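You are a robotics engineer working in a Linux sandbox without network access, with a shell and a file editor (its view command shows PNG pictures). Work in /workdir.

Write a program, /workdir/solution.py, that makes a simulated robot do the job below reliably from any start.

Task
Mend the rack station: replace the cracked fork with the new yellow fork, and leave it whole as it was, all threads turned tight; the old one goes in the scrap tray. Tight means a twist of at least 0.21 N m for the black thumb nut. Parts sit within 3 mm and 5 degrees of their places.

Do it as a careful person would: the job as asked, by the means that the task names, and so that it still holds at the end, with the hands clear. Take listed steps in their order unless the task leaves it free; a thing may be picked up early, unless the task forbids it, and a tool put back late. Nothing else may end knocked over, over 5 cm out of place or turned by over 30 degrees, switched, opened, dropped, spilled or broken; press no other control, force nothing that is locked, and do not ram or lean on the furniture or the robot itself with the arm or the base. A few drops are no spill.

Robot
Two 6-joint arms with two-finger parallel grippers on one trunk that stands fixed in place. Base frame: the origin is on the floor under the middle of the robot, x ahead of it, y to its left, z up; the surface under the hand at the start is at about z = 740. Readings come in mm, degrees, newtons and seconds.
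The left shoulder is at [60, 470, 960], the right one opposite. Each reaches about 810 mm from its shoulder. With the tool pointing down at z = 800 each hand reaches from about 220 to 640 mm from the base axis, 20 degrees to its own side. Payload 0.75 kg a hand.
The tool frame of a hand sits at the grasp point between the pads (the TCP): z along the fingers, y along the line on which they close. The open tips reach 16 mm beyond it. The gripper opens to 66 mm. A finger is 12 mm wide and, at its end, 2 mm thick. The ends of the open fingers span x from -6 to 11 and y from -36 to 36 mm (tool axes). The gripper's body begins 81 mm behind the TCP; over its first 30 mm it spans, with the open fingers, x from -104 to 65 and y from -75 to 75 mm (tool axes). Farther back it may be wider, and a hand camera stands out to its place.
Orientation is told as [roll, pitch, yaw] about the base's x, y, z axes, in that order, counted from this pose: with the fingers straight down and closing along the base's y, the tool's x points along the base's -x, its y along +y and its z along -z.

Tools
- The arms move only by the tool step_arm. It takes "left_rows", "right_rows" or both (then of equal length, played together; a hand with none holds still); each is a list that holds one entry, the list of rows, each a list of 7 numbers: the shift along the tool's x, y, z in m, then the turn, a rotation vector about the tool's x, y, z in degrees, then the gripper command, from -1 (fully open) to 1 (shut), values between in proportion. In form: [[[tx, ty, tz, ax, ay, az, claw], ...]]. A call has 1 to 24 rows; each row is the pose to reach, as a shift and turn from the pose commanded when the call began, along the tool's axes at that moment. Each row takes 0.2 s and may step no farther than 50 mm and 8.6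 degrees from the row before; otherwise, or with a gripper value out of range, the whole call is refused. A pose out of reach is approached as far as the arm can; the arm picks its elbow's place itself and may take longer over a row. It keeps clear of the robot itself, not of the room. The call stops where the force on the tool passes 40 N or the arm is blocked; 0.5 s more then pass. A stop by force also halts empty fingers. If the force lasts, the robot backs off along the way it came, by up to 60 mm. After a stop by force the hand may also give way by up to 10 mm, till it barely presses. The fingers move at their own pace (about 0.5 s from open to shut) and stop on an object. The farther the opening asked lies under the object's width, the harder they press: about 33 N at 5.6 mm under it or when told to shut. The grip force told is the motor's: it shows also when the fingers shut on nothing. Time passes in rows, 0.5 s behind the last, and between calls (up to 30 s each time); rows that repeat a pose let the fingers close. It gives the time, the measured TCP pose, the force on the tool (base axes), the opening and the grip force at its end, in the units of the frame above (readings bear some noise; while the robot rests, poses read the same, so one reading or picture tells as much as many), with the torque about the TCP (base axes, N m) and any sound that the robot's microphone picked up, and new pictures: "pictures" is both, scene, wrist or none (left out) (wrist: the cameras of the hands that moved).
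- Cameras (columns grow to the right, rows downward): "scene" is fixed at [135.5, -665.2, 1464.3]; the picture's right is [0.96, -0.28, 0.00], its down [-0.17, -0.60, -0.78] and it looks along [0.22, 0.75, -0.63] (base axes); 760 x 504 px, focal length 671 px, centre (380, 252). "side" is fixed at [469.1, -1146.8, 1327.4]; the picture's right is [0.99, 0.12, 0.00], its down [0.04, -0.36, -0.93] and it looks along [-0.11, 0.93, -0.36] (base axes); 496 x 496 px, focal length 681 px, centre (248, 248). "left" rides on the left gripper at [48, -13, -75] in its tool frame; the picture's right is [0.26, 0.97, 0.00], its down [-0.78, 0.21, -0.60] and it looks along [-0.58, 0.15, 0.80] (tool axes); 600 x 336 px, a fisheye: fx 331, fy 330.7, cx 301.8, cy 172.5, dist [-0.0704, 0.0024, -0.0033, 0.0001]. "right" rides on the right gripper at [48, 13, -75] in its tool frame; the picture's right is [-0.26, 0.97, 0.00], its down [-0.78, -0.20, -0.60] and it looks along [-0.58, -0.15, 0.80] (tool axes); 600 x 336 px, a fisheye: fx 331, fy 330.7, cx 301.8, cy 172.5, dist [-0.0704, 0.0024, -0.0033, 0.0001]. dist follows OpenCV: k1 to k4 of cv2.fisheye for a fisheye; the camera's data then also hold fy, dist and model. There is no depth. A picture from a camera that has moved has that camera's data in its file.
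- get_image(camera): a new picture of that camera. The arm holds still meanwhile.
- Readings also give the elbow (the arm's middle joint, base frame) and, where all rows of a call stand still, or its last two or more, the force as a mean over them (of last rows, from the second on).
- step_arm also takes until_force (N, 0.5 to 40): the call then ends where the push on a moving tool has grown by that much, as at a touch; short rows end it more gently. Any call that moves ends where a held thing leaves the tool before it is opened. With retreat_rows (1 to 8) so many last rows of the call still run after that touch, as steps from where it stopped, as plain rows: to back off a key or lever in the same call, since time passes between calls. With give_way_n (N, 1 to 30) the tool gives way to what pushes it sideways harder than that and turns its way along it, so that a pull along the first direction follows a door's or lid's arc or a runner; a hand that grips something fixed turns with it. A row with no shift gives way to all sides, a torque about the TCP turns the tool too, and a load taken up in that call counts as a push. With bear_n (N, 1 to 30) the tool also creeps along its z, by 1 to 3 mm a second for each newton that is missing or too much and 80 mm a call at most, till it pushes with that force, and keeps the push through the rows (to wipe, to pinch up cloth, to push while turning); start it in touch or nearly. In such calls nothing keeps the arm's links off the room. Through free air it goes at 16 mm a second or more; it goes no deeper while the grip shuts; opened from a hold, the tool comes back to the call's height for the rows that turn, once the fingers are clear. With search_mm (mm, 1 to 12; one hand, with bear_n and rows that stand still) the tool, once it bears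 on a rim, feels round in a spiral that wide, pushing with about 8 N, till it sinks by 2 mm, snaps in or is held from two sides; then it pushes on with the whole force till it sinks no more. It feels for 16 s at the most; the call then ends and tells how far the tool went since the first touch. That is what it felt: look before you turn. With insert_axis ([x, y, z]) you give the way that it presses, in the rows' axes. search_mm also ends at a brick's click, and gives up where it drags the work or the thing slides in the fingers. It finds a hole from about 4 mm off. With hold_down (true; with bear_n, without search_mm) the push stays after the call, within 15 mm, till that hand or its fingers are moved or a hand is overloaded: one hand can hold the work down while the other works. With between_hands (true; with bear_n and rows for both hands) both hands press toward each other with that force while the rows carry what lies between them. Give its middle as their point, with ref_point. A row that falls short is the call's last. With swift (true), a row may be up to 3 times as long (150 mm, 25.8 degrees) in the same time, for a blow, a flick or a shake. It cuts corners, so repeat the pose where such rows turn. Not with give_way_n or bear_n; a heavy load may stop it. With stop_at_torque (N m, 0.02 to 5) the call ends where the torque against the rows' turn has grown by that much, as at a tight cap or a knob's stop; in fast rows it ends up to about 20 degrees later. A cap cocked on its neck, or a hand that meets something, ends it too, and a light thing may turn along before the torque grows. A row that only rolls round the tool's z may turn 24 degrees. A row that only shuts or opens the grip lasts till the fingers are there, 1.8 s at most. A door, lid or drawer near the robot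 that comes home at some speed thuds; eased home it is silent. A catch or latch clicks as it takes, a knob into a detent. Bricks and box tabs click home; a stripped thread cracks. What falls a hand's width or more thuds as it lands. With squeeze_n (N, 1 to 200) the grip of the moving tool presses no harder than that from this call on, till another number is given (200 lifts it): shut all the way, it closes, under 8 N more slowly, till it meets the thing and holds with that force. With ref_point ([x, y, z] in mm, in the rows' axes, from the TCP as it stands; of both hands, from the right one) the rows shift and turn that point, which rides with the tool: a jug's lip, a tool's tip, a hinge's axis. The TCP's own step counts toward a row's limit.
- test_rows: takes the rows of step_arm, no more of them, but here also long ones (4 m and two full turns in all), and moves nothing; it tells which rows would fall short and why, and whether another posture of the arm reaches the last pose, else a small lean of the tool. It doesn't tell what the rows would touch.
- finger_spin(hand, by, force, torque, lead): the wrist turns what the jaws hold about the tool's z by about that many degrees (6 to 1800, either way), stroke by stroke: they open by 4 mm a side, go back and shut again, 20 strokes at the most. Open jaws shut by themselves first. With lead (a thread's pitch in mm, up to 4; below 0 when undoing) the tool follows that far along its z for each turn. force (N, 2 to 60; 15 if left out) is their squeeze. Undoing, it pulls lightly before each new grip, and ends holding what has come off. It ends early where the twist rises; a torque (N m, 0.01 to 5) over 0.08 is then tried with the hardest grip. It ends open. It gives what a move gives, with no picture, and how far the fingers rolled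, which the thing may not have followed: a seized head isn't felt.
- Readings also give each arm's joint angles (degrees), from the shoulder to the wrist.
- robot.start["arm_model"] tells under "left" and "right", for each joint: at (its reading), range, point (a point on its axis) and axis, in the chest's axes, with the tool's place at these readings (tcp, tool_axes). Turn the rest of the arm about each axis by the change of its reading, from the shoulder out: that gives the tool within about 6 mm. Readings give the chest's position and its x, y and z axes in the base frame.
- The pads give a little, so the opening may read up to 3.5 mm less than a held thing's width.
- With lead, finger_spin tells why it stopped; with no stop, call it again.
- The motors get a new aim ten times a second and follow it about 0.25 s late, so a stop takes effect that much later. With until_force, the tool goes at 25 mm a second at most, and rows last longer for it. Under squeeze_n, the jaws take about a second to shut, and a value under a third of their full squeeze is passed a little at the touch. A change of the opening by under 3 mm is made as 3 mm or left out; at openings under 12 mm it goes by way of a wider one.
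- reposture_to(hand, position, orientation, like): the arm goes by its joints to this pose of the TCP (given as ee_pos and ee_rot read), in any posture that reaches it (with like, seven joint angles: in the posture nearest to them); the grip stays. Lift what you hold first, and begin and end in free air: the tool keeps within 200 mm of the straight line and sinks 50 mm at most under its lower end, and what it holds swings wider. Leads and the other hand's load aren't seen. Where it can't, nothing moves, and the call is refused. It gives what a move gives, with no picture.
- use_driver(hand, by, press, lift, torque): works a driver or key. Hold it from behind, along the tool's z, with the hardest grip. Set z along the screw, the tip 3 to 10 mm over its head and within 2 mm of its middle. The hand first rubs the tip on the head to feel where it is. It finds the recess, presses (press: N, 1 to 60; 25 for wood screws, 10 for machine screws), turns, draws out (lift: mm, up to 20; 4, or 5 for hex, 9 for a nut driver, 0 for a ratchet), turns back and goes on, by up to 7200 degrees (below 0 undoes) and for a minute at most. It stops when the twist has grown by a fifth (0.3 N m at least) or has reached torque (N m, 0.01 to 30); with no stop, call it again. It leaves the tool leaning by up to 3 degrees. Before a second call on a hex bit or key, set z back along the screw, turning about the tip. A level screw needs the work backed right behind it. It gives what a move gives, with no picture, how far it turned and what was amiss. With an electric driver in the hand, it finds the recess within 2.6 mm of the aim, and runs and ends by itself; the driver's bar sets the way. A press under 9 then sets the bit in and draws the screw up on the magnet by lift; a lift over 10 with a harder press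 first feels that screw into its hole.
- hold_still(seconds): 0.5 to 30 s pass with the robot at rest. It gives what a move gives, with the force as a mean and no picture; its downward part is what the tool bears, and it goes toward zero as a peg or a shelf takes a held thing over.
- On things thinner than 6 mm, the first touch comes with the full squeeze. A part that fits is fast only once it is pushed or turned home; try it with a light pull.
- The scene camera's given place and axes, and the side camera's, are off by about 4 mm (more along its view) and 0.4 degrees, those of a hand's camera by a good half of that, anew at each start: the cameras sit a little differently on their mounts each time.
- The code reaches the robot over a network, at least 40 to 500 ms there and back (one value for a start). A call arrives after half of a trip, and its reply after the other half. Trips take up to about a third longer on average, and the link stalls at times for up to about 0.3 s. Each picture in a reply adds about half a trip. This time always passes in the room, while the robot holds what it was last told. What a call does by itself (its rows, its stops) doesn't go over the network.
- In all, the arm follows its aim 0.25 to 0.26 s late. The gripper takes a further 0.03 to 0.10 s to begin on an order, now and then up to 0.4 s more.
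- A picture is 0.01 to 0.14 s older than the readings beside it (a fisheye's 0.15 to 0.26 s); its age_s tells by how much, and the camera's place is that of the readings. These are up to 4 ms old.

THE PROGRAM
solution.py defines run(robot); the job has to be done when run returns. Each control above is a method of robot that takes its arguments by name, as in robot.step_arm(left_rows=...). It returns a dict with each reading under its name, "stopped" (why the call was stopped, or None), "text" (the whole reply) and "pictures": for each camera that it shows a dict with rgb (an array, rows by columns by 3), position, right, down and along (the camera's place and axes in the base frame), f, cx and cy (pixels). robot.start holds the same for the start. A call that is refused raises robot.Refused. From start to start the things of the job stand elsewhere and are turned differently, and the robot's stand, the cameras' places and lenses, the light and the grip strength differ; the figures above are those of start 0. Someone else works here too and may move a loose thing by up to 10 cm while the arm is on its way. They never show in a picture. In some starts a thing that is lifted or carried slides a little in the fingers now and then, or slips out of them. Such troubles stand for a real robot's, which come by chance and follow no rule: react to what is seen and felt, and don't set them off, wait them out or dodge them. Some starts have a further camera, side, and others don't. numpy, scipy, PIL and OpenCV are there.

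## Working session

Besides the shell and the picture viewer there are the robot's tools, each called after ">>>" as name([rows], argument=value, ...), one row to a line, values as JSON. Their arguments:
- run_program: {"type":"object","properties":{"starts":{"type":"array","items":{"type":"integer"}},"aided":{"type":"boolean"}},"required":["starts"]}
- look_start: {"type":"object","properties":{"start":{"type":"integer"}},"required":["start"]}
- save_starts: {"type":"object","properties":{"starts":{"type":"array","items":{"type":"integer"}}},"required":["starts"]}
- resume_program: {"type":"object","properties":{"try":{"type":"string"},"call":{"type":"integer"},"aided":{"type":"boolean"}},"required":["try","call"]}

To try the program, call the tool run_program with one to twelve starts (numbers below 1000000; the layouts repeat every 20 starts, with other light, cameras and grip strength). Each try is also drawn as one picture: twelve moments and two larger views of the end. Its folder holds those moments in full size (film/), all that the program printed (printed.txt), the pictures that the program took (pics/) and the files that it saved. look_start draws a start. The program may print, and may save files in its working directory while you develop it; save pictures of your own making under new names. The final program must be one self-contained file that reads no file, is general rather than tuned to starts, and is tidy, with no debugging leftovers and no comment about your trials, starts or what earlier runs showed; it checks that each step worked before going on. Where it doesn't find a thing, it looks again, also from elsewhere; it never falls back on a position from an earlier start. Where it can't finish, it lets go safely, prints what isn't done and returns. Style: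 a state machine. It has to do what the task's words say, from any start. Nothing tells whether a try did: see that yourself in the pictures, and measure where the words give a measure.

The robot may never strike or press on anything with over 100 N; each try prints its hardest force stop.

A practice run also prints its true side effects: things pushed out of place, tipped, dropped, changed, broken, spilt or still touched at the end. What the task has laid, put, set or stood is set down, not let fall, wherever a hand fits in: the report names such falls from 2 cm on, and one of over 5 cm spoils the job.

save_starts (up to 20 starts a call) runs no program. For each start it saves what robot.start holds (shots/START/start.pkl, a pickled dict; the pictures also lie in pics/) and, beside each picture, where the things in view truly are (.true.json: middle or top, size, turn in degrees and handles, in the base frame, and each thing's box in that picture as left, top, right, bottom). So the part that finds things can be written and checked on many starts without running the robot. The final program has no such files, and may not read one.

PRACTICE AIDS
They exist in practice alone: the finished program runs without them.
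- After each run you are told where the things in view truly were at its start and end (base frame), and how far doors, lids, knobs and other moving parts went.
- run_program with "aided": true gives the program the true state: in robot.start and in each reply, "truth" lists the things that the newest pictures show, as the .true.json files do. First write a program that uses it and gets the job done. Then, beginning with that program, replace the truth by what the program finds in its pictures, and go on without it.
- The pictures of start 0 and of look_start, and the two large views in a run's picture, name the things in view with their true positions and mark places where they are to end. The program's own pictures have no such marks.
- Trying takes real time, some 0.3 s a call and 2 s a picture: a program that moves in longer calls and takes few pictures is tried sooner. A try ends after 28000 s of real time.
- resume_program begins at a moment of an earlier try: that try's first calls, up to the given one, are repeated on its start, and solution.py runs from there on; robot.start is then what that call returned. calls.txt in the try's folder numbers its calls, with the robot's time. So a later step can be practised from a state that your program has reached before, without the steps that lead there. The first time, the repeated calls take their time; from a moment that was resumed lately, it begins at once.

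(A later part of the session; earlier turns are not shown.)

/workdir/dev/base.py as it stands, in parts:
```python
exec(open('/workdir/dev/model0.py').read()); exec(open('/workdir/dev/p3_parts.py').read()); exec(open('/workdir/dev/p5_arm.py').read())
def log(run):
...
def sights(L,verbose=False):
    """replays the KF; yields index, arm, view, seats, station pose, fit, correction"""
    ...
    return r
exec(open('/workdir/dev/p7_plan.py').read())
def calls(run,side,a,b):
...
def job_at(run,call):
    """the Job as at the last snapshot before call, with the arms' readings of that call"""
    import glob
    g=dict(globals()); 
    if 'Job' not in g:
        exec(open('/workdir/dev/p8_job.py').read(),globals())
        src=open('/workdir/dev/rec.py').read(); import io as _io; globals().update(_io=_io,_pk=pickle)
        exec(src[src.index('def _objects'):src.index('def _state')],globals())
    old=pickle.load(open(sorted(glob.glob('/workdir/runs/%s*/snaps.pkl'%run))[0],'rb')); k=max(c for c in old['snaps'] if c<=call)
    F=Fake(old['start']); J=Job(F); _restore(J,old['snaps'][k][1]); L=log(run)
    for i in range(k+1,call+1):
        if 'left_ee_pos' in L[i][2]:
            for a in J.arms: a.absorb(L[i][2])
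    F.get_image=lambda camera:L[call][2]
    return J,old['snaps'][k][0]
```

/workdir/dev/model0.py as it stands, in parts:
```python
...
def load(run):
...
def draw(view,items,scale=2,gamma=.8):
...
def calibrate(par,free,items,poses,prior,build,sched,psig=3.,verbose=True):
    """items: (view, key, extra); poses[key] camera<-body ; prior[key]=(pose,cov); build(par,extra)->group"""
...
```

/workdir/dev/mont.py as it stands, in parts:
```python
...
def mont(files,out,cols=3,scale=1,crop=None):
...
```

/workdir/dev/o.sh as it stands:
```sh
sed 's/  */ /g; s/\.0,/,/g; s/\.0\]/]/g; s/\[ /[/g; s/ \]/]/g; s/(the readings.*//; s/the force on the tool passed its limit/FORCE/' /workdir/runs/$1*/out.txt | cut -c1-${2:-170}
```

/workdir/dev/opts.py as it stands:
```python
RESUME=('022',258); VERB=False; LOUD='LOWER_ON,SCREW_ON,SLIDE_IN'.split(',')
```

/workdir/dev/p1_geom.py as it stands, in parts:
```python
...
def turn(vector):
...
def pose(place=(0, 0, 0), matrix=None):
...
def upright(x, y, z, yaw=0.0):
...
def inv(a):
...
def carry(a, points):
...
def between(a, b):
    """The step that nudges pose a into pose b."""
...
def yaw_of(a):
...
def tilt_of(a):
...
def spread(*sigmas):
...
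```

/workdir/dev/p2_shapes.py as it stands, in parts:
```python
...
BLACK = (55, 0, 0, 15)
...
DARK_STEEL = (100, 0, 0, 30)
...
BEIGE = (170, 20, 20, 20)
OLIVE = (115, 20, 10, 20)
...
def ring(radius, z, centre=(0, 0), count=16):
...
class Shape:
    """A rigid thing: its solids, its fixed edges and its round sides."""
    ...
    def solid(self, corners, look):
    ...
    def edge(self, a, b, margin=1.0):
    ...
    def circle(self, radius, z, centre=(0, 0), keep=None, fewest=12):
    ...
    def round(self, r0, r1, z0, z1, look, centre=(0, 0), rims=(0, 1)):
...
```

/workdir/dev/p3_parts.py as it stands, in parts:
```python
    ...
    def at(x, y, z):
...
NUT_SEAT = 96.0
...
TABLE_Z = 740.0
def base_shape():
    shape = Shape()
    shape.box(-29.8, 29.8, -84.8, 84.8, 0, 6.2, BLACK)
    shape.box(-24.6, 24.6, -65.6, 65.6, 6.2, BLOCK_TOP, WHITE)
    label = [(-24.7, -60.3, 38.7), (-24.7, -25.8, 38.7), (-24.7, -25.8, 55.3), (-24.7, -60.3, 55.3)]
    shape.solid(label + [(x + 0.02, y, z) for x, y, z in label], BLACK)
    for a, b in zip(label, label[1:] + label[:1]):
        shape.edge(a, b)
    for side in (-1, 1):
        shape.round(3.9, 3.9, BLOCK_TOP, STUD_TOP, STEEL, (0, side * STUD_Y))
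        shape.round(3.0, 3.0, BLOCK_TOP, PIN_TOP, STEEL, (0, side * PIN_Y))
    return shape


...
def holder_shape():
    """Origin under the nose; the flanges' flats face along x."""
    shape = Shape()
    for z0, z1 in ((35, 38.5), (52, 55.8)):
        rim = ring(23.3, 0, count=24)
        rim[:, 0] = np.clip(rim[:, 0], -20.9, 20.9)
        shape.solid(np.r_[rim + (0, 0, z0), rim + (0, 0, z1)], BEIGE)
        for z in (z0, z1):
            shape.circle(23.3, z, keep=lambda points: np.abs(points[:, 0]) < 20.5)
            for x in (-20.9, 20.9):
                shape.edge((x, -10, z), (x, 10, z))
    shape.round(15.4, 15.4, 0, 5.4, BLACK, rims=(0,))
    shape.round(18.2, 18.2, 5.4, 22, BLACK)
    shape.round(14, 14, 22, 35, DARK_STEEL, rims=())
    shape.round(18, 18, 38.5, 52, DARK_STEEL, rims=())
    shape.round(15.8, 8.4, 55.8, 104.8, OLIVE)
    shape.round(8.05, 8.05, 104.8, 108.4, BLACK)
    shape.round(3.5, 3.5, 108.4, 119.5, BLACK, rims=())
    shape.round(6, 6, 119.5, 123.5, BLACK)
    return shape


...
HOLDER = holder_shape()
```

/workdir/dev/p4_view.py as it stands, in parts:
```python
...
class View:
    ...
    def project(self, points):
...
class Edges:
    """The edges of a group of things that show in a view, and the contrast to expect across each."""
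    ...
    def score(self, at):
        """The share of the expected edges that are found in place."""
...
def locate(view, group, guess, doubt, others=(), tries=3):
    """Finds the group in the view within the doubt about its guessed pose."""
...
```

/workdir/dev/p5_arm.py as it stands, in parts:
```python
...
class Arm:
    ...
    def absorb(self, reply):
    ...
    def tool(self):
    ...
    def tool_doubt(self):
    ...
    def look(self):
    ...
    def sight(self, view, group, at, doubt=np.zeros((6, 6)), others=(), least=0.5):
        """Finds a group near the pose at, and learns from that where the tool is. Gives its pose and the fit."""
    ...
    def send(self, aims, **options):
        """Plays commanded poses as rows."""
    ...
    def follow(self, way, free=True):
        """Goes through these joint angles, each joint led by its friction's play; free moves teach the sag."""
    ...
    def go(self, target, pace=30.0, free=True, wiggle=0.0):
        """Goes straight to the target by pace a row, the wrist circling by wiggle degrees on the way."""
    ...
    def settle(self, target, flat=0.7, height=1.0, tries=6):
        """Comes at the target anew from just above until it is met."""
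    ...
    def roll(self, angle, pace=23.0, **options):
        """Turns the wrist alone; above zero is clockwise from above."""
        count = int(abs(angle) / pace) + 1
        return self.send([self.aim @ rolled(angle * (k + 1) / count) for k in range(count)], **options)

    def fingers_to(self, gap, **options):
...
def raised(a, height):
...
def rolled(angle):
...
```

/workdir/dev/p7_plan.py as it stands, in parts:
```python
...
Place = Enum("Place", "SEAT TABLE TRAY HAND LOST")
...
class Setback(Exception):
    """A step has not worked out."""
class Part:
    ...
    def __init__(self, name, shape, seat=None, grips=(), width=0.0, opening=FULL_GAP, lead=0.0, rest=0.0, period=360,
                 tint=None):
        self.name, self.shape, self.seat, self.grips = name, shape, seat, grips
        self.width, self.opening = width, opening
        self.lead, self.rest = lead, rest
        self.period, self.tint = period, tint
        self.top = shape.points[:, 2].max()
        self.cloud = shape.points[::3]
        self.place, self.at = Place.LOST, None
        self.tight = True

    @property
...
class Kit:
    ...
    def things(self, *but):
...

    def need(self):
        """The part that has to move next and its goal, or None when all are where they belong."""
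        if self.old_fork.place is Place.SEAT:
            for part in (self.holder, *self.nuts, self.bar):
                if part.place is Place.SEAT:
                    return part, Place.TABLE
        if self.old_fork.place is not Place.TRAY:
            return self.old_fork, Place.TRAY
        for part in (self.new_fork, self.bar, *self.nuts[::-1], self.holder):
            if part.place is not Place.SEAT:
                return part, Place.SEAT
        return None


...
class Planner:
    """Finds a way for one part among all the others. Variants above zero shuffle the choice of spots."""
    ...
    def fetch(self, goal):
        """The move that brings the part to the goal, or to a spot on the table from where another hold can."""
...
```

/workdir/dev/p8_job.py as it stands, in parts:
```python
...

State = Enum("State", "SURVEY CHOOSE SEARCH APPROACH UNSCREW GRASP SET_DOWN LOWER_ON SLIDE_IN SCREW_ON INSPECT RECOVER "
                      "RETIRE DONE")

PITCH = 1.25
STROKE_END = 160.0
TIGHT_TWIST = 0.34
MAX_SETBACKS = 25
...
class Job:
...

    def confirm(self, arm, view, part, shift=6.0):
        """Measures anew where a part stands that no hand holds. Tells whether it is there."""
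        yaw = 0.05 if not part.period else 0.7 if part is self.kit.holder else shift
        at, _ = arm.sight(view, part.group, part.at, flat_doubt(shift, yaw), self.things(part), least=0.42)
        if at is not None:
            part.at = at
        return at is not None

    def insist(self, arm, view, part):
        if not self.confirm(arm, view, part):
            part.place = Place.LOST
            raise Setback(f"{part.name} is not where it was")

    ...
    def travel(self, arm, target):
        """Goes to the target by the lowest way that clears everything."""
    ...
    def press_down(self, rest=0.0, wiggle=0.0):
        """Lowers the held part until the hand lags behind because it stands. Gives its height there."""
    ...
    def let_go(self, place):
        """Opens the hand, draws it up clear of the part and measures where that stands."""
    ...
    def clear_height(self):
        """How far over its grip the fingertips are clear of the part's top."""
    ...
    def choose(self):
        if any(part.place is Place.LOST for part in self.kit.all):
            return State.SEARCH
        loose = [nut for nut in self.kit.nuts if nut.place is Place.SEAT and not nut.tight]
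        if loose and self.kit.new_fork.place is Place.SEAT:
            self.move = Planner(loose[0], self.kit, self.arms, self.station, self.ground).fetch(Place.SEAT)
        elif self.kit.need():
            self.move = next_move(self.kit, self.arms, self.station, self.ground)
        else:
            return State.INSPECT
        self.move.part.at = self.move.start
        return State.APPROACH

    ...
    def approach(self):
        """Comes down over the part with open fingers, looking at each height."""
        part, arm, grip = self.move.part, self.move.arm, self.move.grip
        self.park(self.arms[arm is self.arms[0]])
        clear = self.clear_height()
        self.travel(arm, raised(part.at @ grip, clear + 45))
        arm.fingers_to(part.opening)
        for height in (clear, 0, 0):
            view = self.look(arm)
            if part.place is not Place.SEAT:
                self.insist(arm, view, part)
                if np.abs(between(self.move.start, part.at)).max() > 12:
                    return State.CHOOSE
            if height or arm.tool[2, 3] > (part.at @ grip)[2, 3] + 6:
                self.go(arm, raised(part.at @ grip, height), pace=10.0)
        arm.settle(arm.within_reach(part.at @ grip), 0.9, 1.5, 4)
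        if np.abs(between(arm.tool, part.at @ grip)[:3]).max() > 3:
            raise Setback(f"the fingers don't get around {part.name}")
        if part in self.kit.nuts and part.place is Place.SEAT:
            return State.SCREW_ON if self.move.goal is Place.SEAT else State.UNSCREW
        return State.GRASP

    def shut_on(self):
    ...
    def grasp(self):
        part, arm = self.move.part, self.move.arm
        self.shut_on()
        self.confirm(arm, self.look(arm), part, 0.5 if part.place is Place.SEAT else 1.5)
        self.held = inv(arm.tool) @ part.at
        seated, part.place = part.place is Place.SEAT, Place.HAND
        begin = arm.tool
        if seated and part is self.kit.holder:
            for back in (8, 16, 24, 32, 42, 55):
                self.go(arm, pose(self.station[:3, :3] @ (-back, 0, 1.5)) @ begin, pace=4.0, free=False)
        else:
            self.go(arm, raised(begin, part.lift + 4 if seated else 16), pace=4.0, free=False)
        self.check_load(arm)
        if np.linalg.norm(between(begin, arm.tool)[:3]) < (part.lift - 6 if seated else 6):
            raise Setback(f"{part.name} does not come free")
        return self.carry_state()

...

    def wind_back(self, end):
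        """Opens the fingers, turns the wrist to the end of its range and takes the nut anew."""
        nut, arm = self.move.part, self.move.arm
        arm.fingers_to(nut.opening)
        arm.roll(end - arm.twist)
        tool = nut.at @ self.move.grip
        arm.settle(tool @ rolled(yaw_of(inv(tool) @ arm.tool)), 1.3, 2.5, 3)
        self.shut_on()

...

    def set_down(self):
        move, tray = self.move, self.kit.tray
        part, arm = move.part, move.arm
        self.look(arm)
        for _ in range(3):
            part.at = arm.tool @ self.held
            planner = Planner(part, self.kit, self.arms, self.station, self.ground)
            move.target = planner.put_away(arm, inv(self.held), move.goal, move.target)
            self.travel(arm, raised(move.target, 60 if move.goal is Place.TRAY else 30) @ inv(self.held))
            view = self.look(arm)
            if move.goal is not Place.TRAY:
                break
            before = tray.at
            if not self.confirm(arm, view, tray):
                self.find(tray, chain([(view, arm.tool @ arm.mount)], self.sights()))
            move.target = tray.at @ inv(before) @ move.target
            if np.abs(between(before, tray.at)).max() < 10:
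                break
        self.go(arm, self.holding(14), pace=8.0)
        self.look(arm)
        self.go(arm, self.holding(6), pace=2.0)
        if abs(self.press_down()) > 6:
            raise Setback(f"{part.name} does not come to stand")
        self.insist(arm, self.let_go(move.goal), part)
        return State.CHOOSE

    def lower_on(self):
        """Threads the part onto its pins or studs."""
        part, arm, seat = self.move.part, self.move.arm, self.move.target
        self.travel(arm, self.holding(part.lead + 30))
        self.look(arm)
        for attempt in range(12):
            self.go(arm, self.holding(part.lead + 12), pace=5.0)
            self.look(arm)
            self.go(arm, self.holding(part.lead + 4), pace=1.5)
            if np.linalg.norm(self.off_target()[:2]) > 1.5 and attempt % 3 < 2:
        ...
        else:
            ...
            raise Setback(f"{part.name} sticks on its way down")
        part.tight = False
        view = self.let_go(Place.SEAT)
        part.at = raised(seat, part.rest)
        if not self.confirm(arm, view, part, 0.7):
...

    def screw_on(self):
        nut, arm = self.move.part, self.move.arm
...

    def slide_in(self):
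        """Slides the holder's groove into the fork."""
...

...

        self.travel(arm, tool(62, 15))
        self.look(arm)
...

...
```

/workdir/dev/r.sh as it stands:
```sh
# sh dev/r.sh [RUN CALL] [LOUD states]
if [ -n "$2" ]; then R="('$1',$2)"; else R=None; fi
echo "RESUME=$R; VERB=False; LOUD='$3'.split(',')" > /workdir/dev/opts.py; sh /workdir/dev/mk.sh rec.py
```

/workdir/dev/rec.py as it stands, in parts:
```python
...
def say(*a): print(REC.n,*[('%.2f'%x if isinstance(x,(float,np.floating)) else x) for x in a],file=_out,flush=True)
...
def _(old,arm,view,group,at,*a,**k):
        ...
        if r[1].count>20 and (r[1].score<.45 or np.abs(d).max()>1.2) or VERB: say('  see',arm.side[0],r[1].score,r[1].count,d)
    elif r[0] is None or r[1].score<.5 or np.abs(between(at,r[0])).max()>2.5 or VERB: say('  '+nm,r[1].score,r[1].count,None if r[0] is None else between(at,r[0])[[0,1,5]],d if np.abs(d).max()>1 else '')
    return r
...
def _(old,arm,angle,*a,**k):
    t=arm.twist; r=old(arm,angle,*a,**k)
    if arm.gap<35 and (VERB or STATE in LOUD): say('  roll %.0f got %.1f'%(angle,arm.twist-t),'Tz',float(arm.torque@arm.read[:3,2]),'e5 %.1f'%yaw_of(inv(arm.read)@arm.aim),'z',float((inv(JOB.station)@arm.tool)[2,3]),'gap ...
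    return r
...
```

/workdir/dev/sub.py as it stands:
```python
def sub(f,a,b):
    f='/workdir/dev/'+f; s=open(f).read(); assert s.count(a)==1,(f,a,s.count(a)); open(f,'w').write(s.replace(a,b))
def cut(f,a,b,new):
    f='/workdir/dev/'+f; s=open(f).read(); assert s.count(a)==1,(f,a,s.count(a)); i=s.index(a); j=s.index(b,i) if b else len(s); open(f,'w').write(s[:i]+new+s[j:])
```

View /workdir/v/m.png

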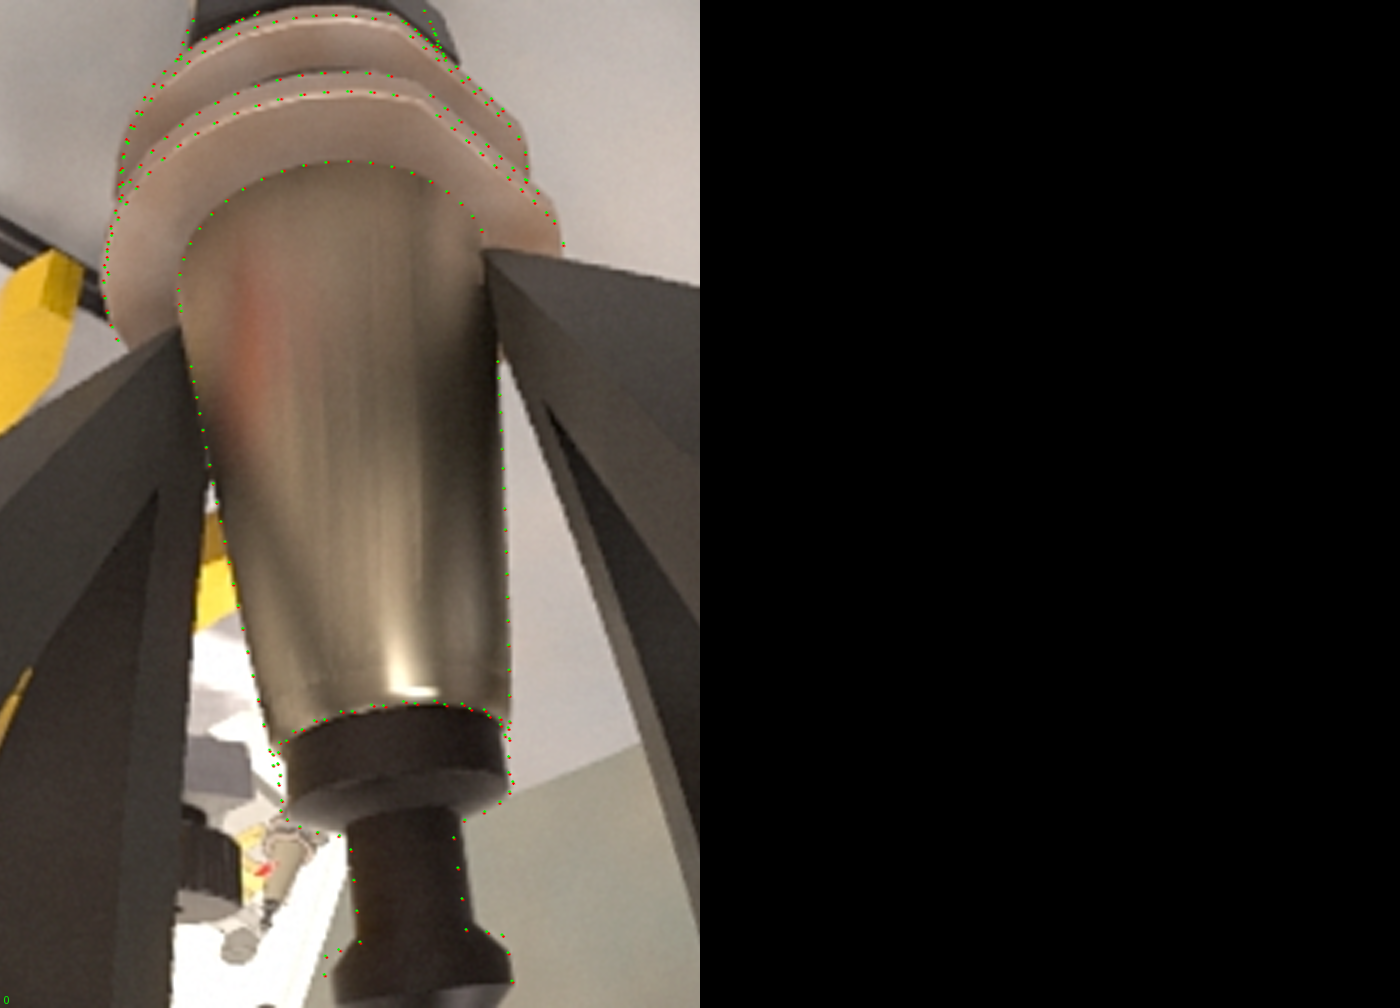

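```bash
cd /workdir && sed -n 16,62p dev/model0.py && sed -n 33,56p dev/parmodel.py
```

```text
from scipy.spatial import cKDTree
def jac(view,at,points,normals):
    Q=carry(at,points); u=view.project(Q); arm=Q-at[:3,3]
    g=np.stack([np.sum((view.project(Q+.05*e)-u)*normals,1)/.05 for e in np.eye(3)],1)
    return np.c_[g,np.radians(1)*np.cross(arm,g)]
def allpts(group,at):
    P,T=[],[]
    for sh,pl in group:
        a,b=sh.edges_from(inv(at@pl)[:3,3]); P.append(carry(pl,a)); T.append(b@pl[:3,:3].T)
    return np.concatenate(P),np.concatenate(T)
def calibrate(par,free,items,poses,prior,build,sched,psig=3.,verbose=True):
    """items: (view, key, extra); poses[key] camera<-body ; prior[key]=(pose,cov); build(par,extra)->group"""
    keys=list(poses); par=dict(par); par0=dict(par)
    for reach,blur in sched:
        n=len(free)+6*len(keys); H=np.zeros((n,n)); g=np.zeros(n); tot=[]
        cache={}
        def B(name,extra):
            k=(name,repr(extra))
            if k not in cache:
                q=dict(par)
                if name: q[name]+=.2
                cache[k]=build(q,extra)
            return cache[k]
        for view,key,extra in items:
            at=poses[key]; G=B(None,extra); E=Edges(view,G,at)
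            if len(E.points)<5: continue
            way,q=E.match(at,reach,blur); w=E.weights*q/(1+(way/(.3*reach))**2)**2*.5
            J=np.zeros((len(way),n)); o=len(free)+6*keys.index(key); Jp=jac(view,at,E.points,E.normals); J[:,o:o+6]=Jp
            P0,T0=allpts(G,at); i0=cKDTree(P0).query(E.points)[1]
            for j,name in enumerate(free):
                P1,T1=allpts(B(name,extra),at)
                if len(P1)==len(P0): d=P1[i0]-E.points
                else:
                    i1=cKDTree(np.c_[P1,5*T1]).query(np.c_[E.points,5*T0[i0]])[1]; d=P1[i1]-E.points
                tt=T0[i0]; d-=np.sum(d*tt,1)[:,None]*tt
                J[:,j]=np.sum((d@at[:3,:3].T)*Jp[:,:3],1)/.2
            H+=J.T@(J*w[:,None]); g+=J.T@(w*way); tot.append(np.sum(q*(np.abs(way)<1))/q.sum())
        for j,name in enumerate(free): H[j,j]+=1/psig**2; g[j]+=(par0[name]-par[name])/psig**2
        for i,k in enumerate(keys):
            o=len(free)+6*i; I=np.linalg.inv(prior[k][1]); H[o:o+6,o:o+6]+=I; g[o:o+6]+=I@between(poses[k],prior[k][0])
        x=np.linalg.solve(H,g)
        for j,name in enumerate(free): par[name]+=x[j]
        for i,k in enumerate(keys): poses[k]=nudge(poses[k],x[len(free)+6*i:][:6])
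        if verbose: print(reach,'inl %.2f'%np.mean(tot))
    sd=np.sqrt(np.diag(np.linalg.inv(H)))
    print(', '.join('%s=%.2f(%.2f)'%(k,par[k],s) for k,s in zip(free,sd)))
    return par
def mk_holder(p):
    s=Shape()
    for z0,z1 in ((p['fz']+70,p['fl1']),(p['lo0'],p['lo1'])):
        R=ring(p['flr'],0,count=24); R[:,0]=np.clip(R[:,0],-p['flat'],p['flat'])
        s.solid(np.r_[R+(0,0,z0),R+(0,0,z1)],BEIGE)
        for z in (z0,z1):
            s.circle(p['flr'],z,keep=lambda q:np.abs(q[:,0])<20.5)
            for g in (-1,1): s.edge((g*p['flat'],-10,z),(g*p['flat'],10,z))
    s.round(p['gr'],p['gr'],p['lo1'],p['fz']+70,DARK_STEEL,rims=())
    s.round(p['t0'],p['t1'],p['fl1'],p['tz'],OLIVE)
    s.round(p['pr'],p['pr'],p['tz'],p['pz1'],BLACK)
    s.round(3.5,3.5,p['pz1'],p['kz']-6,BLACK,rims=())
    s.round(p['kr'],p['kr'],p['kz']-6,p['kz']-2,BLACK)
    s.round(p['neck'],p['neck'],p['hz1'],p['lo0'],DARK_STEEL,rims=())
    s.round(p['hexr'],p['hexr'],p['hz0'],p['hz1'],BLACK)
    s.round(p['nose'],p['nose'],28,p['hz0'],BLACK,rims=(0,))
    return s
_c={}
def memo(f,p,*a):
    class Spy(dict):
        def __getitem__(s,k): used.add(k); return dict.__getitem__(s,k)
    for used_,vals,res in _c.setdefault((f.__name__,a),[]):
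        if all(p[k]==v for k,v in zip(used_,vals)): return res
    used=set(); res=f(Spy(p),*a); u=sorted(used); _c[f.__name__,a]=_c[f.__name__,a][-40:]+[(u,[p[k] for k in u],res)]; return res
```

```bash
cd /workdir && cat > dev/calholder.py <<'E'
exec(open('/workdir/dev/base.py').read())
import os
if not os.path.exists('dev/holder_items.pkl'):
    items=[]
    def take(run,i,arm,v,r,S,at_seat):
        tr=[t for t in r['truth'] if 'holder' in t['name']]
        if not tr or tr[0]['tilt']>0: return
        t=tr[0]; at=S@upright(t['centre'][0],t['centre'][1],t['foot_top_z'][0],t['yaw']+90); cam=arm.tool@arm.mount
        if np.linalg.norm(carry(at,(0,0,70))-cam[:3,3])>190: return
        v.blockers=v.blockers[:4]; g=inv(cam)@at; sd=np.sqrt(np.diag(arm.tool_doubt()))[3:].max()
        f=locate(v,[(HOLDER,pose())],g,turned_doubt(spread(2.5,2.5,2,.3,.3,2),inv(cam)))
        print(run,i,arm.side,round(f.score,2),f.count,np.round(between(g,f.at)[:3],1),'sd %.2f'%sd,'d %.0f'%np.linalg.norm(f.at[:3,3]),'lean %.0f'%tilt_of(arm.tool))
        if f.score>.35 and f.count>100: v.slopes={}; items.append((run,i,v,f.at,inv(cam),sd))
    def turned_doubt(d,fr): T=np.kron(np.eye(2),fr[:3,:3]); return T@d@T.T
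    for run in ('010','014','015','016'):
        L=log(run)
        for i,a,v,seats,S,f,d in sights(L[:110]): take(run,i,a,v,L[i][2],pose(),'holder' in seats)
    J,st=job_at('024',491); L=log('024'); arm=J.arms[1]
    for c in range(492,500):
        if 'left_ee_pos' in L[c][2]: arm.absorb(L[c][2])
        if L[c][0]=='get_image':
            J.robot.get_image=lambda camera:L[c][2]; v=J.look(arm); take('024',c,arm,v,L[c][2],J.station@inv(J.S0),False)
    pickle.dump(items,open('dev/holder_items.pkl','wb'))
E
python dev/calholder.py; python - <<'E'
exec(open('/workdir/dev/base.py').read())
print([(t['name'],t['centre'],t['foot_top_z'],t['size']) for t in log('016')[0][2]['truth'] if 'centre' in t and any(k in t['name'] for k in('holder','cracked','nut','bar'))])
E
```

```text
010 6 right 0.42 249 [-0.1  0.  -0.1] sd 0.10 d 229 lean 0
010 8 right 0.37 274 [ 0.1  0.1 -0.4] sd 0.08 d 177 lean 1
010 10 right 0.36 293 [ 0.  -0.  -0.1] sd 0.08 d 160 lean 0
010 35 right 0.64 249 [-0.3 -1.4 -1.2] sd 0.23 d 241 lean 1
014 6 right 0.44 250 [-0.   0.1 -0.3] sd 0.10 d 232 lean 0
014 8 right 0.37 264 [ 0.1  0.1 -0.3] sd 0.08 d 180 lean 0
014 10 right 0.34 296 [ 0.   0.1 -0.2] sd 0.08 d 157 lean 0
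014 28 right 0.69 241 [-0.7 -0.9 -1.4] sd 0.21 d 245 lean 1
016 15 right 0.45 232 [ 0.1  0.1 -0.4] sd 0.09 d 225 lean 0
016 17 right 0.35 286 [-0.   0.1 -0.3] sd 0.09 d 154 lean 0
016 22 right 0.41 249 [ 0.5  0.  -0.2] sd 0.08 d 154 lean 0
016 33 right 0.45 249 [-0.1  0.1 -1.1] sd 0.40 d 154 lean 1
016 41 right 0.68 211 [ 0.6 -0.7 -1.7] sd 0.28 d 234 lean 1
016 95 right 0.0 0 [0. 0. 0.] sd 0.49 d 193 lean 3
016 97 right 0.0 0 [0. 0. 0.] sd 0.50 d 177 lean 2
016 102 right 0.0 0 [0. 0. 0.] sd 0.49 d 196 lean 3
024 495 right 0.89 45 [ 0.1 -1.1 -1.1] sd 0.19 d 256 lean 20
024 497 right 0.71 119 [-0.  -1.2 -1. ] sd 0.19 d 213 lean 20
024 499 right 0.41 277 [ 0.3 -1.5  0.1] sd 0.23 d 147 lean 20
[('clamp bar', [455.0, -10.0, 830.0], [824.0, 836.0], [124.0, 24.0, 12.0]), ('empty tool holder', [395.0, -10.0, 831.0], [768.0, 893.0], [47.0, 42.0, 125.0]), ('black thumb nut', [455.0, 38.0, 845.0], [836.0, 855.0], [30.0, 30.0, 19.0]), ('black thumb nut', [455.0, -58.0, 845.0], [836.0, 855.0], [30.0, 30.0, 19.0]), ('cracked fork', [425.0, -10.0, 817.0], [810.0, 824.0], [56.0, 104.0, 14.0])]
```

```bash
cd /workdir && cat >> dev/calholder.py <<'E'
items=pickle.load(open('dev/holder_items.pkl','rb'))
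def turned_doubt(d,fr): T=np.kron(np.eye(2),fr[:3,:3]); return T@d@T.T
def mk(p,extra=None):
    s=Shape()
    for z0,z1 in ((p['lo0'],p['lo1']),(p['up0'],p['up1'])):
        R=ring(p['flr'],0,count=24); R[:,0]=np.clip(R[:,0],-p['flat'],p['flat'])
        s.solid(np.r_[R+(0,0,z0),R+(0,0,z1)],BEIGE)
        for z in (z0,z1):
            s.circle(p['flr'],z,keep=lambda q:np.abs(q[:,0])<20.5)
            for g in (-1,1): s.edge((g*p['flat'],-10,z),(g*p['flat'],10,z))
    s.round(18,18,p['lo1'],p['up0'],DARK_STEEL,rims=())
    s.round(p['t0'],p['t1'],p['up1'],p['tz'],OLIVE)
    s.round(p['pr'],p['pr'],p['tz'],p['pz'],BLACK,rims=(1,))
    s.round(p['nr'],p['nr'],p['pz'],p['nz'],BLACK,rims=())
    s.round(p['nr'],p['kr'],p['nz'],p['kz0'],BLACK,rims=())
    s.round(p['kr'],p['kr'],p['kz0'],p['kz1'],BLACK,rims=(1,))
    s.round(14,14,p['hz1'],p['lo0'],DARK_STEEL,rims=())
    s.round(p['hexr'],p['hexr'],p['hz0'],p['hz1'],BLACK)
    s.round(p['nose'],p['nose'],0,p['hz0'],BLACK,rims=(0,))
    return [(s,pose())]
par=dict(lo0=35,lo1=38.5,up0=52,up1=55.8,flr=23.3,flat=20.9,t0=15.8,t1=8.4,tz=104.8,pr=7.6,pz=108.4,nr=3.6,nz=116,kr=5.8,kz0=118.5,kz1=123,hz0=5.4,hz1=22,hexr=18.2,nose=15.4)
its=[];poses={};prior={}
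for run,i,v,at,back,sd in items:
    k=(run,i); its.append((v,k,None)); R=back[:3,:3]@turn((0,0,yaw_of(inv(back)@at))); g=pose(at[:3,3],R)
    poses[k]=g; prior[k]=(g,turned_doubt(spread(1.5,1.5,.5 if sd<.12 else 2,sd+.1,sd+.1,3),back))
J,st=job_at('024',505); L=log('024'); arm=J.arms[1]
for c in (508,510,556):
    arm.absorb(L[c-1][2]); J.robot.get_image=lambda camera:L[c][2]; v=arm.look(); g=inv(arm.mount)@J.held
    its.append((v,c,None)); poses[c]=g; prior[c]=(g,spread(3,3,3,2,2,2))
par=calibrate(par,list(par),its,poses,prior,mk,[(8,2),(6,1.5),(5,1.2),(4,1),(3,.8),(3,.8),(2.5,.8),(2.5,.8)],psig=2.,verbose=False)
G=mk(par); ims=[]
for v,k,_ in its:
    e=Edges(v,G,poses[k]); f=locate(v,G,poses[k],spread(2,2,2,3,3,3))
    print(k,'%.2f'%e.score(poses[k]),np.round(between(prior[k][0],poses[k]),1),'free',np.round(between(prior[k][0],f.at)[3:],1))
    if k in (('016',17),510): ims.append(draw(v,[(v.project(carry(poses[k],e.points)),(0,255,0))],3)[:,550:1250])
mont(ims,'v/m.png',2)
E
python dev/calholder.py
```

```text
lo0=37.58(0.73), lo1=37.69(0.73), up0=52.20(0.63), up1=55.48(0.55), flr=23.50(0.15), flat=21.07(0.16), t0=15.94(0.09), t1=8.63(0.07), tz=104.65(0.36), pr=7.92(0.08), pz=108.37(0.34), nr=4.06(0.08), nz=117.97(1.44), kr=6.09(0.07), kz0=120.47(1.46), kz1=122.96(0.30), hz0=6.10(1.61), hz1=22.52(1.81), hexr=19.31(0.32), nose=15.40(2.00)
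('010', 6) 0.39 [ 0.1  0.2  0.1  0.   0.  -0.1] free [ 0.   0.1 -0.1]
('010', 8) 0.34 [-0.1  0.2  0.1  0.   0.1 -0.1] free [-0.   0.3 -0.2]
('010', 10) 0.36 [ 0.   0.3 -0.   0.   0.  -0. ] free [-0.   0.1 -0. ]
('010', 35) 0.61 [-0.1 -0.1  0.5 -0.   0.   0.1] free [0.  0.1 0.1]
('014', 6) 0.41 [ 0.1  0.2  0.1  0.   0.1 -0. ] free [-0.   0.1 -0.1]
('014', 8) 0.33 [-0.   0.2  0.1  0.   0.   0.1] free [0.1 0.2 0. ]
('014', 28) 0.67 [ 0.  -0.2  0.5  0.   0.   0.1] free [0.2 0.  0.1]
('016', 15) 0.42 [-0.1  0.1  0.1  0.   0.   0. ] free [0.  0.1 0. ]
('016', 17) 0.36 [ 0.   0.3  0.   0.   0.1 -0.1] free [ 0.   0.2 -0.2]
('016', 22) 0.41 [-0.2  0.3  0.   0.   0.1 -0.1] free [-0.   0.3 -0.2]
('016', 33) 0.49 [-0.1  0.2  0.1 -0.   0.2 -0.1] free [-0.   0.4 -0.2]
('016', 41) 0.66 [-0.  -0.1  0.3  0.1  0.   0.1] free [0.4 0.  0.2]
('024', 497) 0.70 [-0.1 -0.   0.2  0.  -0.   0.1] free [ 0.2 -0.   0.1]
('024', 499) 0.49 [ 0.1  0.2  0.3 -0.  -0.   0.3] free [-0.4  0.3  0.3]
508 0.51 [ 0.3  0.1  0.9 -0.5 -0.  -0.6] free [-0.3  0.3 -0.9]
510 0.51 [ 0.3  0.1  0.9 -0.4  0.  -0.6] free [-0.3  0.5 -0.9]
556 0.50 [ 0.6  0.   1.4 -0.7  0.2 -0.3] free [-0.7  0.7 -0.5]
```

View /workdir/v/m.png

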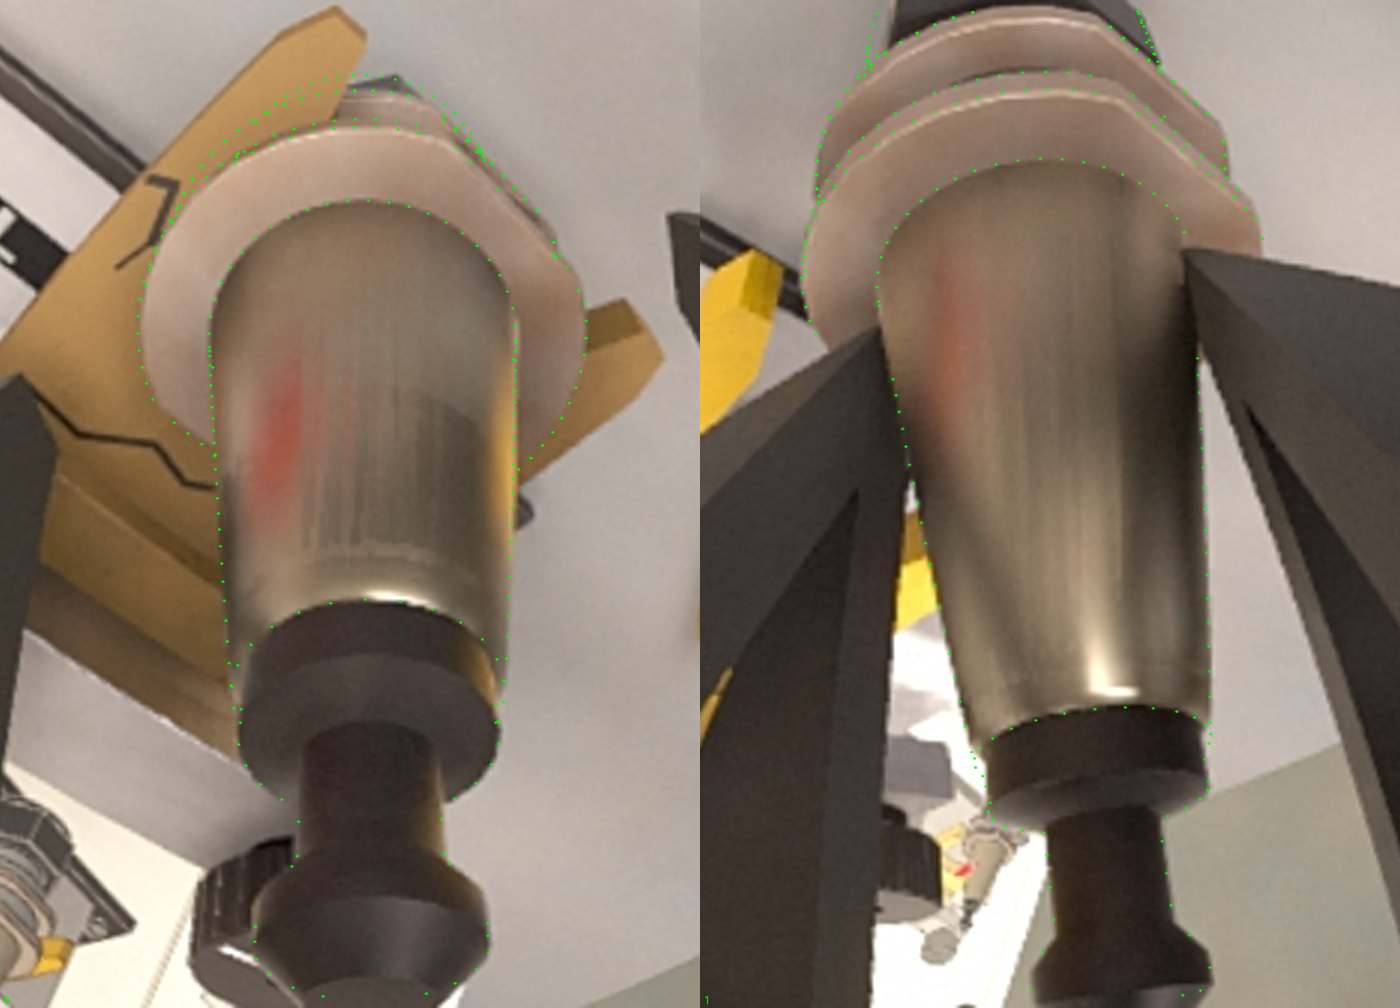

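```bash
cd /workdir
python - <<'E'
exec(open('dev/sub.py').read())
cut('p3_parts.py',"    for z0, z1 in ((35, 38.5), (52, 55.8)):","    return shape",'''    for z0, z1 in ((34.8, 38.1), (52.1, 55.5)):
        rim = ring(23.4, 0, count=24)
        rim[:, 0] = np.clip(rim[:, 0], -21, 21)
        shape.solid(np.r_[rim + (0, 0, z0), rim + (0, 0, z1)], BEIGE)
        for z in (z0, z1):
            shape.circle(23.4, z, keep=lambda points: np.abs(points[:, 0]) < 20.5)
            for x in (-21, 21):
                shape.edge((x, -10, z), (x, 10, z))
    shape.round(15.4, 15.4, 0, 5.6, BLACK, rims=(0,))
    shape.round(18.4, 18.4, 5.6, 22, BLACK)
    shape.round(14, 14, 22, 34.8, DARK_STEEL, rims=())
    shape.round(18, 18, 38.1, 52.1, DARK_STEEL, rims=())
    shape.round(15.95, 8.63, 55.5, 104.65, OLIVE)
    shape.round(7.92, 7.92, 104.65, 108.4, BLACK, rims=(1,))
    shape.round(4.05, 4.05, 108.4, 117.5, BLACK, rims=())
    shape.round(4.05, 6.1, 117.5, 120, BLACK, rims=())
    shape.round(6.1, 6.1, 120, 123, BLACK, rims=(1,))
''')
sub('p5_arm.py','''        return self.send([self.aim @ rolled(angle * (k + 1) / count) for k in range(count)], **options)
''','''        reply = self.send([self.aim @ rolled(angle * (k + 1) / count) for k in range(count)], **options)
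        if reply["stopped"]:
            self.follow([self.joints], free=False)
        return reply

    @property
    def resistance(self):
        """The torque against a clockwise turn of the wrist."""
        return -self.torque @ self.read[:3, 2]
''')
sub('p7_plan.py',"        self.tight = True\n","        self.tight = self.run_down = True\n")
f='p8_job.py'
sub(f,'State = Enum("State", "SURVEY CHOOSE SEARCH APPROACH UNSCREW GRASP SET_DOWN LOWER_ON SLIDE_IN SCREW_ON INSPECT RECOVER "\n                      "RETIRE DONE")',
 'State = Enum("State", "SURVEY CHOOSE SEARCH APPROACH UNSCREW GRASP SET_DOWN LOWER_ON RUN_DOWN TIGHTEN SLIDE_IN INSPECT "\n                      "RECOVER RETIRE DONE")')
sub(f,"TIGHT_TWIST = 0.34","FIRST_GAP = 1.2\nTOUCH_TWIST = 0.14\nTIGHT_TWIST = 0.36")
sub(f,'''    def confirm(self, arm, view, part, shift=6.0):''','''    def confirm(self, arm, view, part, shift=6.0, least=0.42):''')
sub(f,"self.things(part), least=0.42)","self.things(part), least)")
sub(f,'''    def insist(self, arm, view, part):
        if not self.confirm(arm, view, part):''','''    def insist(self, arm, view, part, least=0.42):
        if not self.confirm(arm, view, part, least=least):''')
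sub(f,"                self.insist(arm, view, part)\n","                self.insist(arm, view, part, 0.42 if height == clear else 0.3)\n")
sub(f,"0.5 if part.place is Place.SEAT else 1.5)","0.5 if part.place is Place.SEAT else 1.5, 0.3)")
cut(f,"        loose = [nut for nut in self.kit.nuts if","        elif self.kit.need():",'''        nut = self.kit.nut_to_turn()
        if nut:
            self.move = Planner(nut, self.kit, self.arms, self.station, self.ground).fetch(Place.SEAT)
''')
sub(f,'''        if part in self.kit.nuts and part.place is Place.SEAT:
            return State.SCREW_ON if self.move.goal is Place.SEAT else State.UNSCREW
        return State.GRASP''','''        if part not in self.kit.nuts or part.place is not Place.SEAT:
            return State.GRASP
        if self.move.goal is not Place.SEAT:
            return State.UNSCREW
        return State.TIGHTEN if part.run_down else State.RUN_DOWN''')
cut(f,"    def wind_back(self, end):","    def set_down(self):",'''    def nut_height(self):
        return self.move.part.at[2, 3] - TABLE_Z - NUT_SEAT

    def take_nut_anew(self, twist):
        """Opens the fingers, turns the wrist there, measures how high the nut stands and grips it."""
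        nut, arm = self.move.part, self.move.arm
        if arm.claw > 0:
            arm.fingers_to(nut.opening)
        arm.roll(twist - arm.twist)
        view = self.look(arm)
        at, _ = arm.sight(view, nut.group, nut.at, spread(0.3, 0.3, 2.5, 1, 1, 0.05), self.things(nut), 0.42)
        if at is not None:
            nut.at = raised(nut.at, 0.7 * (at[2, 3] - nut.at[2, 3]))
        tool = nut.at @ self.move.grip
        arm.settle(tool @ rolled(yaw_of(inv(tool) @ arm.tool)), 1.3, 2.5, 3)
        self.shut_on()

    def turn_nut(self, angle, **options):
        """Turns the nut, clockwise above zero, by one stroke at most. Tells whether it stopped the hand."""
        nut, arm, way = self.move.part, self.move.arm, np.sign(angle)
        if arm.claw < 1 or way * (arm.twist + angle) > STROKE_END:
            self.take_nut_anew(-way * STROKE_END)
            if way > 0 and self.nut_height() > nut.rest - 2:
                self.go(arm, raised(arm.tool, -2), free=False)
        before = arm.twist
        reply = arm.roll(way * min(abs(angle), STROKE_END - way * before), **options)
        nut.at = raised(nut.at, min(PITCH * (before - arm.twist) / 360, nut.rest - self.nut_height()))
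        return bool(reply["stopped"])

    def leave_nut(self):
        arm = self.move.arm
        arm.fingers_to(self.move.part.opening)
        self.go(arm, raised(arm.tool, self.clear_height() + 10), pace=15.0, free=False)
        return State.CHOOSE

    def unscrew(self):
        nut, arm = self.move.part, self.move.arm
        nut.tight = nut.run_down = False
        for _ in range(14):
            self.turn_nut(-2 * STROKE_END)
            if self.nut_height() > nut.rest - 1.5:
                begin = arm.tool
                self.go(arm, raised(begin, 10), free=False)
                if arm.tool[2, 3] > begin[2, 3] + 4:
                    self.held, nut.place = inv(begin) @ nut.at, Place.HAND
                    self.go(arm, raised(begin, nut.lift), free=False)
                    return State.SET_DOWN
                self.go(arm, begin, free=False)
        raise Setback(f"{nut.name} does not come off")

''')
cut(f,"    def screw_on(self):","    def slide_in(self):",'''    def run_down(self):
        """Runs a nut down to just short of the bar, which rocks on the fork if one nut bears on it alone."""
        nut = self.move.part
        second = any(other.run_down for other in self.kit.nuts)
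        for _ in range(18):
            rest = self.nut_height() - (-1.5 if second else FIRST_GAP)
            if rest < 0.2:
                break
            if self.turn_nut(360 * rest / PITCH, stop_at_torque=TOUCH_TWIST):
                self.turn_nut(-130)
                if self.nut_height() < 2.5:
                    break
        else:
            raise Setback(f"{nut.name} does not run down")
        nut.run_down = True
        return self.leave_nut()

    def tighten(self):
        """Turns a nut down on the bar, then on in small steps until two readings in a row tell that it is tight."""
        nut, arm = self.move.part, self.move.arm
        if not any(self.turn_nut(160, pace=8.0, stop_at_torque=TOUCH_TWIST) for _ in range(7)):
            raise Setback(f"{nut.name} does not come to bear")
        twists = [0.0]
        for _ in range(40):
            self.turn_nut(5 if twists[-1] < 0.25 else 3)
            twists.append(arm.resistance)
            if min(twists[-2:]) > TIGHT_TWIST - 0.03 and np.mean(twists[-2:]) > TIGHT_TWIST:
                nut.tight, nut.at = True, self.station @ nut.seat
                return self.leave_nut()
        raise Setback(f"{nut.name} does not get tight")

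''')
cut(f,"        self.travel(arm, tool(62, 15))","        self.press_down()",'''        def short():
            return -(inv(seat) @ arm.tool @ self.held)[0, 3]

        def advance(back):
            """Pushes on to there, feeling up and down for the groove where it doesn't go."""
            for offset in (0, 2.5, -2.5, 4.5, -4.5):
                self.go(arm, tool(back, GROOVE_PLAY + offset), pace=0.8 if offset else 1.5, free=False)
                if short() < max(back + 3.5, 2):
                    return True
            return False

        self.travel(arm, tool(62, 15))
        self.look(arm)
        for _ in range(4):
            self.go(arm, tool(44, GROOVE_PLAY), pace=4.0)
            self.look(arm)
            arm.settle(tool(37, GROOVE_PLAY), 1.2, 1.0, 4)
            if all(advance(back) for back in (24, 17, 9, 1, -5)):
                break
        else:
            raise Setback(f"{part.name} does not go into the fork")
''')
sub(f,"FIRST_GAP = 1.2","GROOVE_PLAY = 2.0\nFIRST_GAP = 1.2")
sub(f,"        part.tight = False\n        view = self.let_go(Place.SEAT)\n        part.at = raised","        part.tight = part.run_down = False\n        view = self.let_go(Place.SEAT)\n        part.at = raised")
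sub('p7_plan.py','''    def need(self):''','''    def nut_to_turn(self):
        """Once the forks are changed: a nut that only lies on its stud, else the higher loose one if both are on."""
        loose = [nut for nut in self.nuts if nut.place is self.new_fork.place is Place.SEAT and not nut.tight]
        if not all(nut.place is Place.SEAT for nut in self.nuts):
            loose = [nut for nut in loose if not nut.run_down]
        return max(loose, key=lambda nut: nut.at[2, 3], default=None)

    def need(self):''')
sub('rec.py',"    elif r[0] is None or r[1].score<.5 or","    elif nm=='nut' and STATE in LOUD and a and a[0][2,2]>4: say('  gauge',r[1].score,r[1].count,'h',float(JOB.nut_height()),'saw',None if r[0] is None else float(r[0][2,3]-836))\n    elif r[0] is None or r[1].score<.5 or")
sub('rec.py',"'Tz',float(arm.torque@arm.read[:3,2])","'T',float(arm.resistance)")
E
sh dev/r.sh 024 314 RUN_DOWN,TIGHTEN,SLIDE_IN; cat >> dev/opts.py <<'E'
def FIX(J):
    for n in J.kit.nuts: n.run_down=False
E
python -c "
import pickle;print({k:v[0] for k,v in pickle.load(open('/workdir/runs/024_start1/snaps.pkl','rb'))['snaps'].items() if k>280})" 2>&1 | tail -1
```

```text
{288: 'APPROACH', 298: 'GRASP', 301: 'LOWER_ON', 314: 'APPROACH', 325: 'SCREW_ON', 396: 'APPROACH', 405: 'GRASP', 408: 'LOWER_ON', 422: 'APPROACH', 432: 'SCREW_ON', 491: 'APPROACH', 502: 'GRASP', 505: 'SLIDE_IN', 560: 'RETIRE'}
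```

>>> resume_program(try="024_start1", call=314, aided=true)

```text
start 1: the program ran to its end; ended at 643 s after 13 calls; force stops 0; side effects: none; picture: runs/025_start1/film.png
truly, at the start (base frame, mm): yellow fork middle [364.0, 124.0, 747.0], turned 131.0 degrees; clamp bar middle [455.0, -10.0, 830.0], turned -90.0 degrees; empty tool holder middle [395.0, -10.0, 831.0], turned -90.0 degrees; black thumb nut middle [455.0, 38.0, 845.0], turned -90.0 degrees; black thumb nut middle [455.0, -58.0, 845.0], turned -90.0 degrees; cracked fork middle [425.0, -10.0, 817.0], turned -90.0 degrees; fork scrap top [440.0, -210.0, 744.0], turned -90.0 degrees; scrap tray middle [440.0, -210.0, 752.0], turned -90.0 degrees; flange disc middle [355.0, -380.0, 744.0], turned -90.0 degrees; long sanding strip middle [460.0, -380.0, 763.0], turned 0.0 degrees; rack station leaflet middle [637.0, -10.0, 873.0], turned -90.0 degrees; long sanding strip middle [460.0, -418.0, 763.0], turned 0.0 degrees; long sanding strip middle [460.0, -456.0, 763.0], turned 0.0 degrees; flange disc middle [355.0, -470.0, 744.0], turned -90.0 degrees; long strip rack middle [460.0, -475.0, 747.0], turned -90.0 degrees; long sanding strip middle [460.0, -494.0, 763.0], turned 0.0 degrees
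truly, at the end (base frame, mm): yellow fork middle [425.0, -10.0, 817.0], turned -90.0 degrees; clamp bar middle [456.0, -11.0, 830.0], turned -90.0 degrees; empty tool holder middle [276.0, -295.0, 802.0], turned -90.0 degrees; black thumb nut middle [455.0, 38.0, 853.0], turned -34.0 degrees; black thumb nut middle [303.0, -175.0, 749.0], turned -33.0 degrees; cracked fork middle [436.0, -210.0, 751.0], turned -90.0 degrees; fork scrap top [441.0, -210.0, 744.0], turned -90.0 degrees; flange disc middle [355.0, -380.0, 744.0], turned -90.0 degrees; flange disc middle [355.0, -470.0, 744.0], turned -90.0 degrees; long sanding strip middle [460.0, -380.0, 763.0], turned 0.0 degrees; long sanding strip middle [460.0, -418.0, 763.0], turned 0.0 degrees; scrap tray middle [441.0, -210.0, 752.0], turned -90.0 degrees; slotted hub middle [345.0, -560.0, 758.0], turned -90.0 degrees; long sanding strip middle [460.0, -456.0, 763.0], turned 0.0 degrees; long sanding strip middle [460.0, -494.0, 763.0], turned 0.0 degrees; long strip rack middle [460.0, -475.0, 747.0], turned -90.0 degrees
approach: the fingers don't get around the left nut
```

```bash
cd /workdir && sh dev/o.sh 025 130
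```

```text
314 == the left nut left grip [] ~0 602 SEAT -> SEAT [0. 48.] t=616
325 settle False 4 [0.9 -0.5 3.1 -0.2 -0.3 -0.2]
325 SETBACK Setback("the fingers don't get around the left nut")
325 RECOVER
325 RETIRE
327 END t=643 setbacks 1
```

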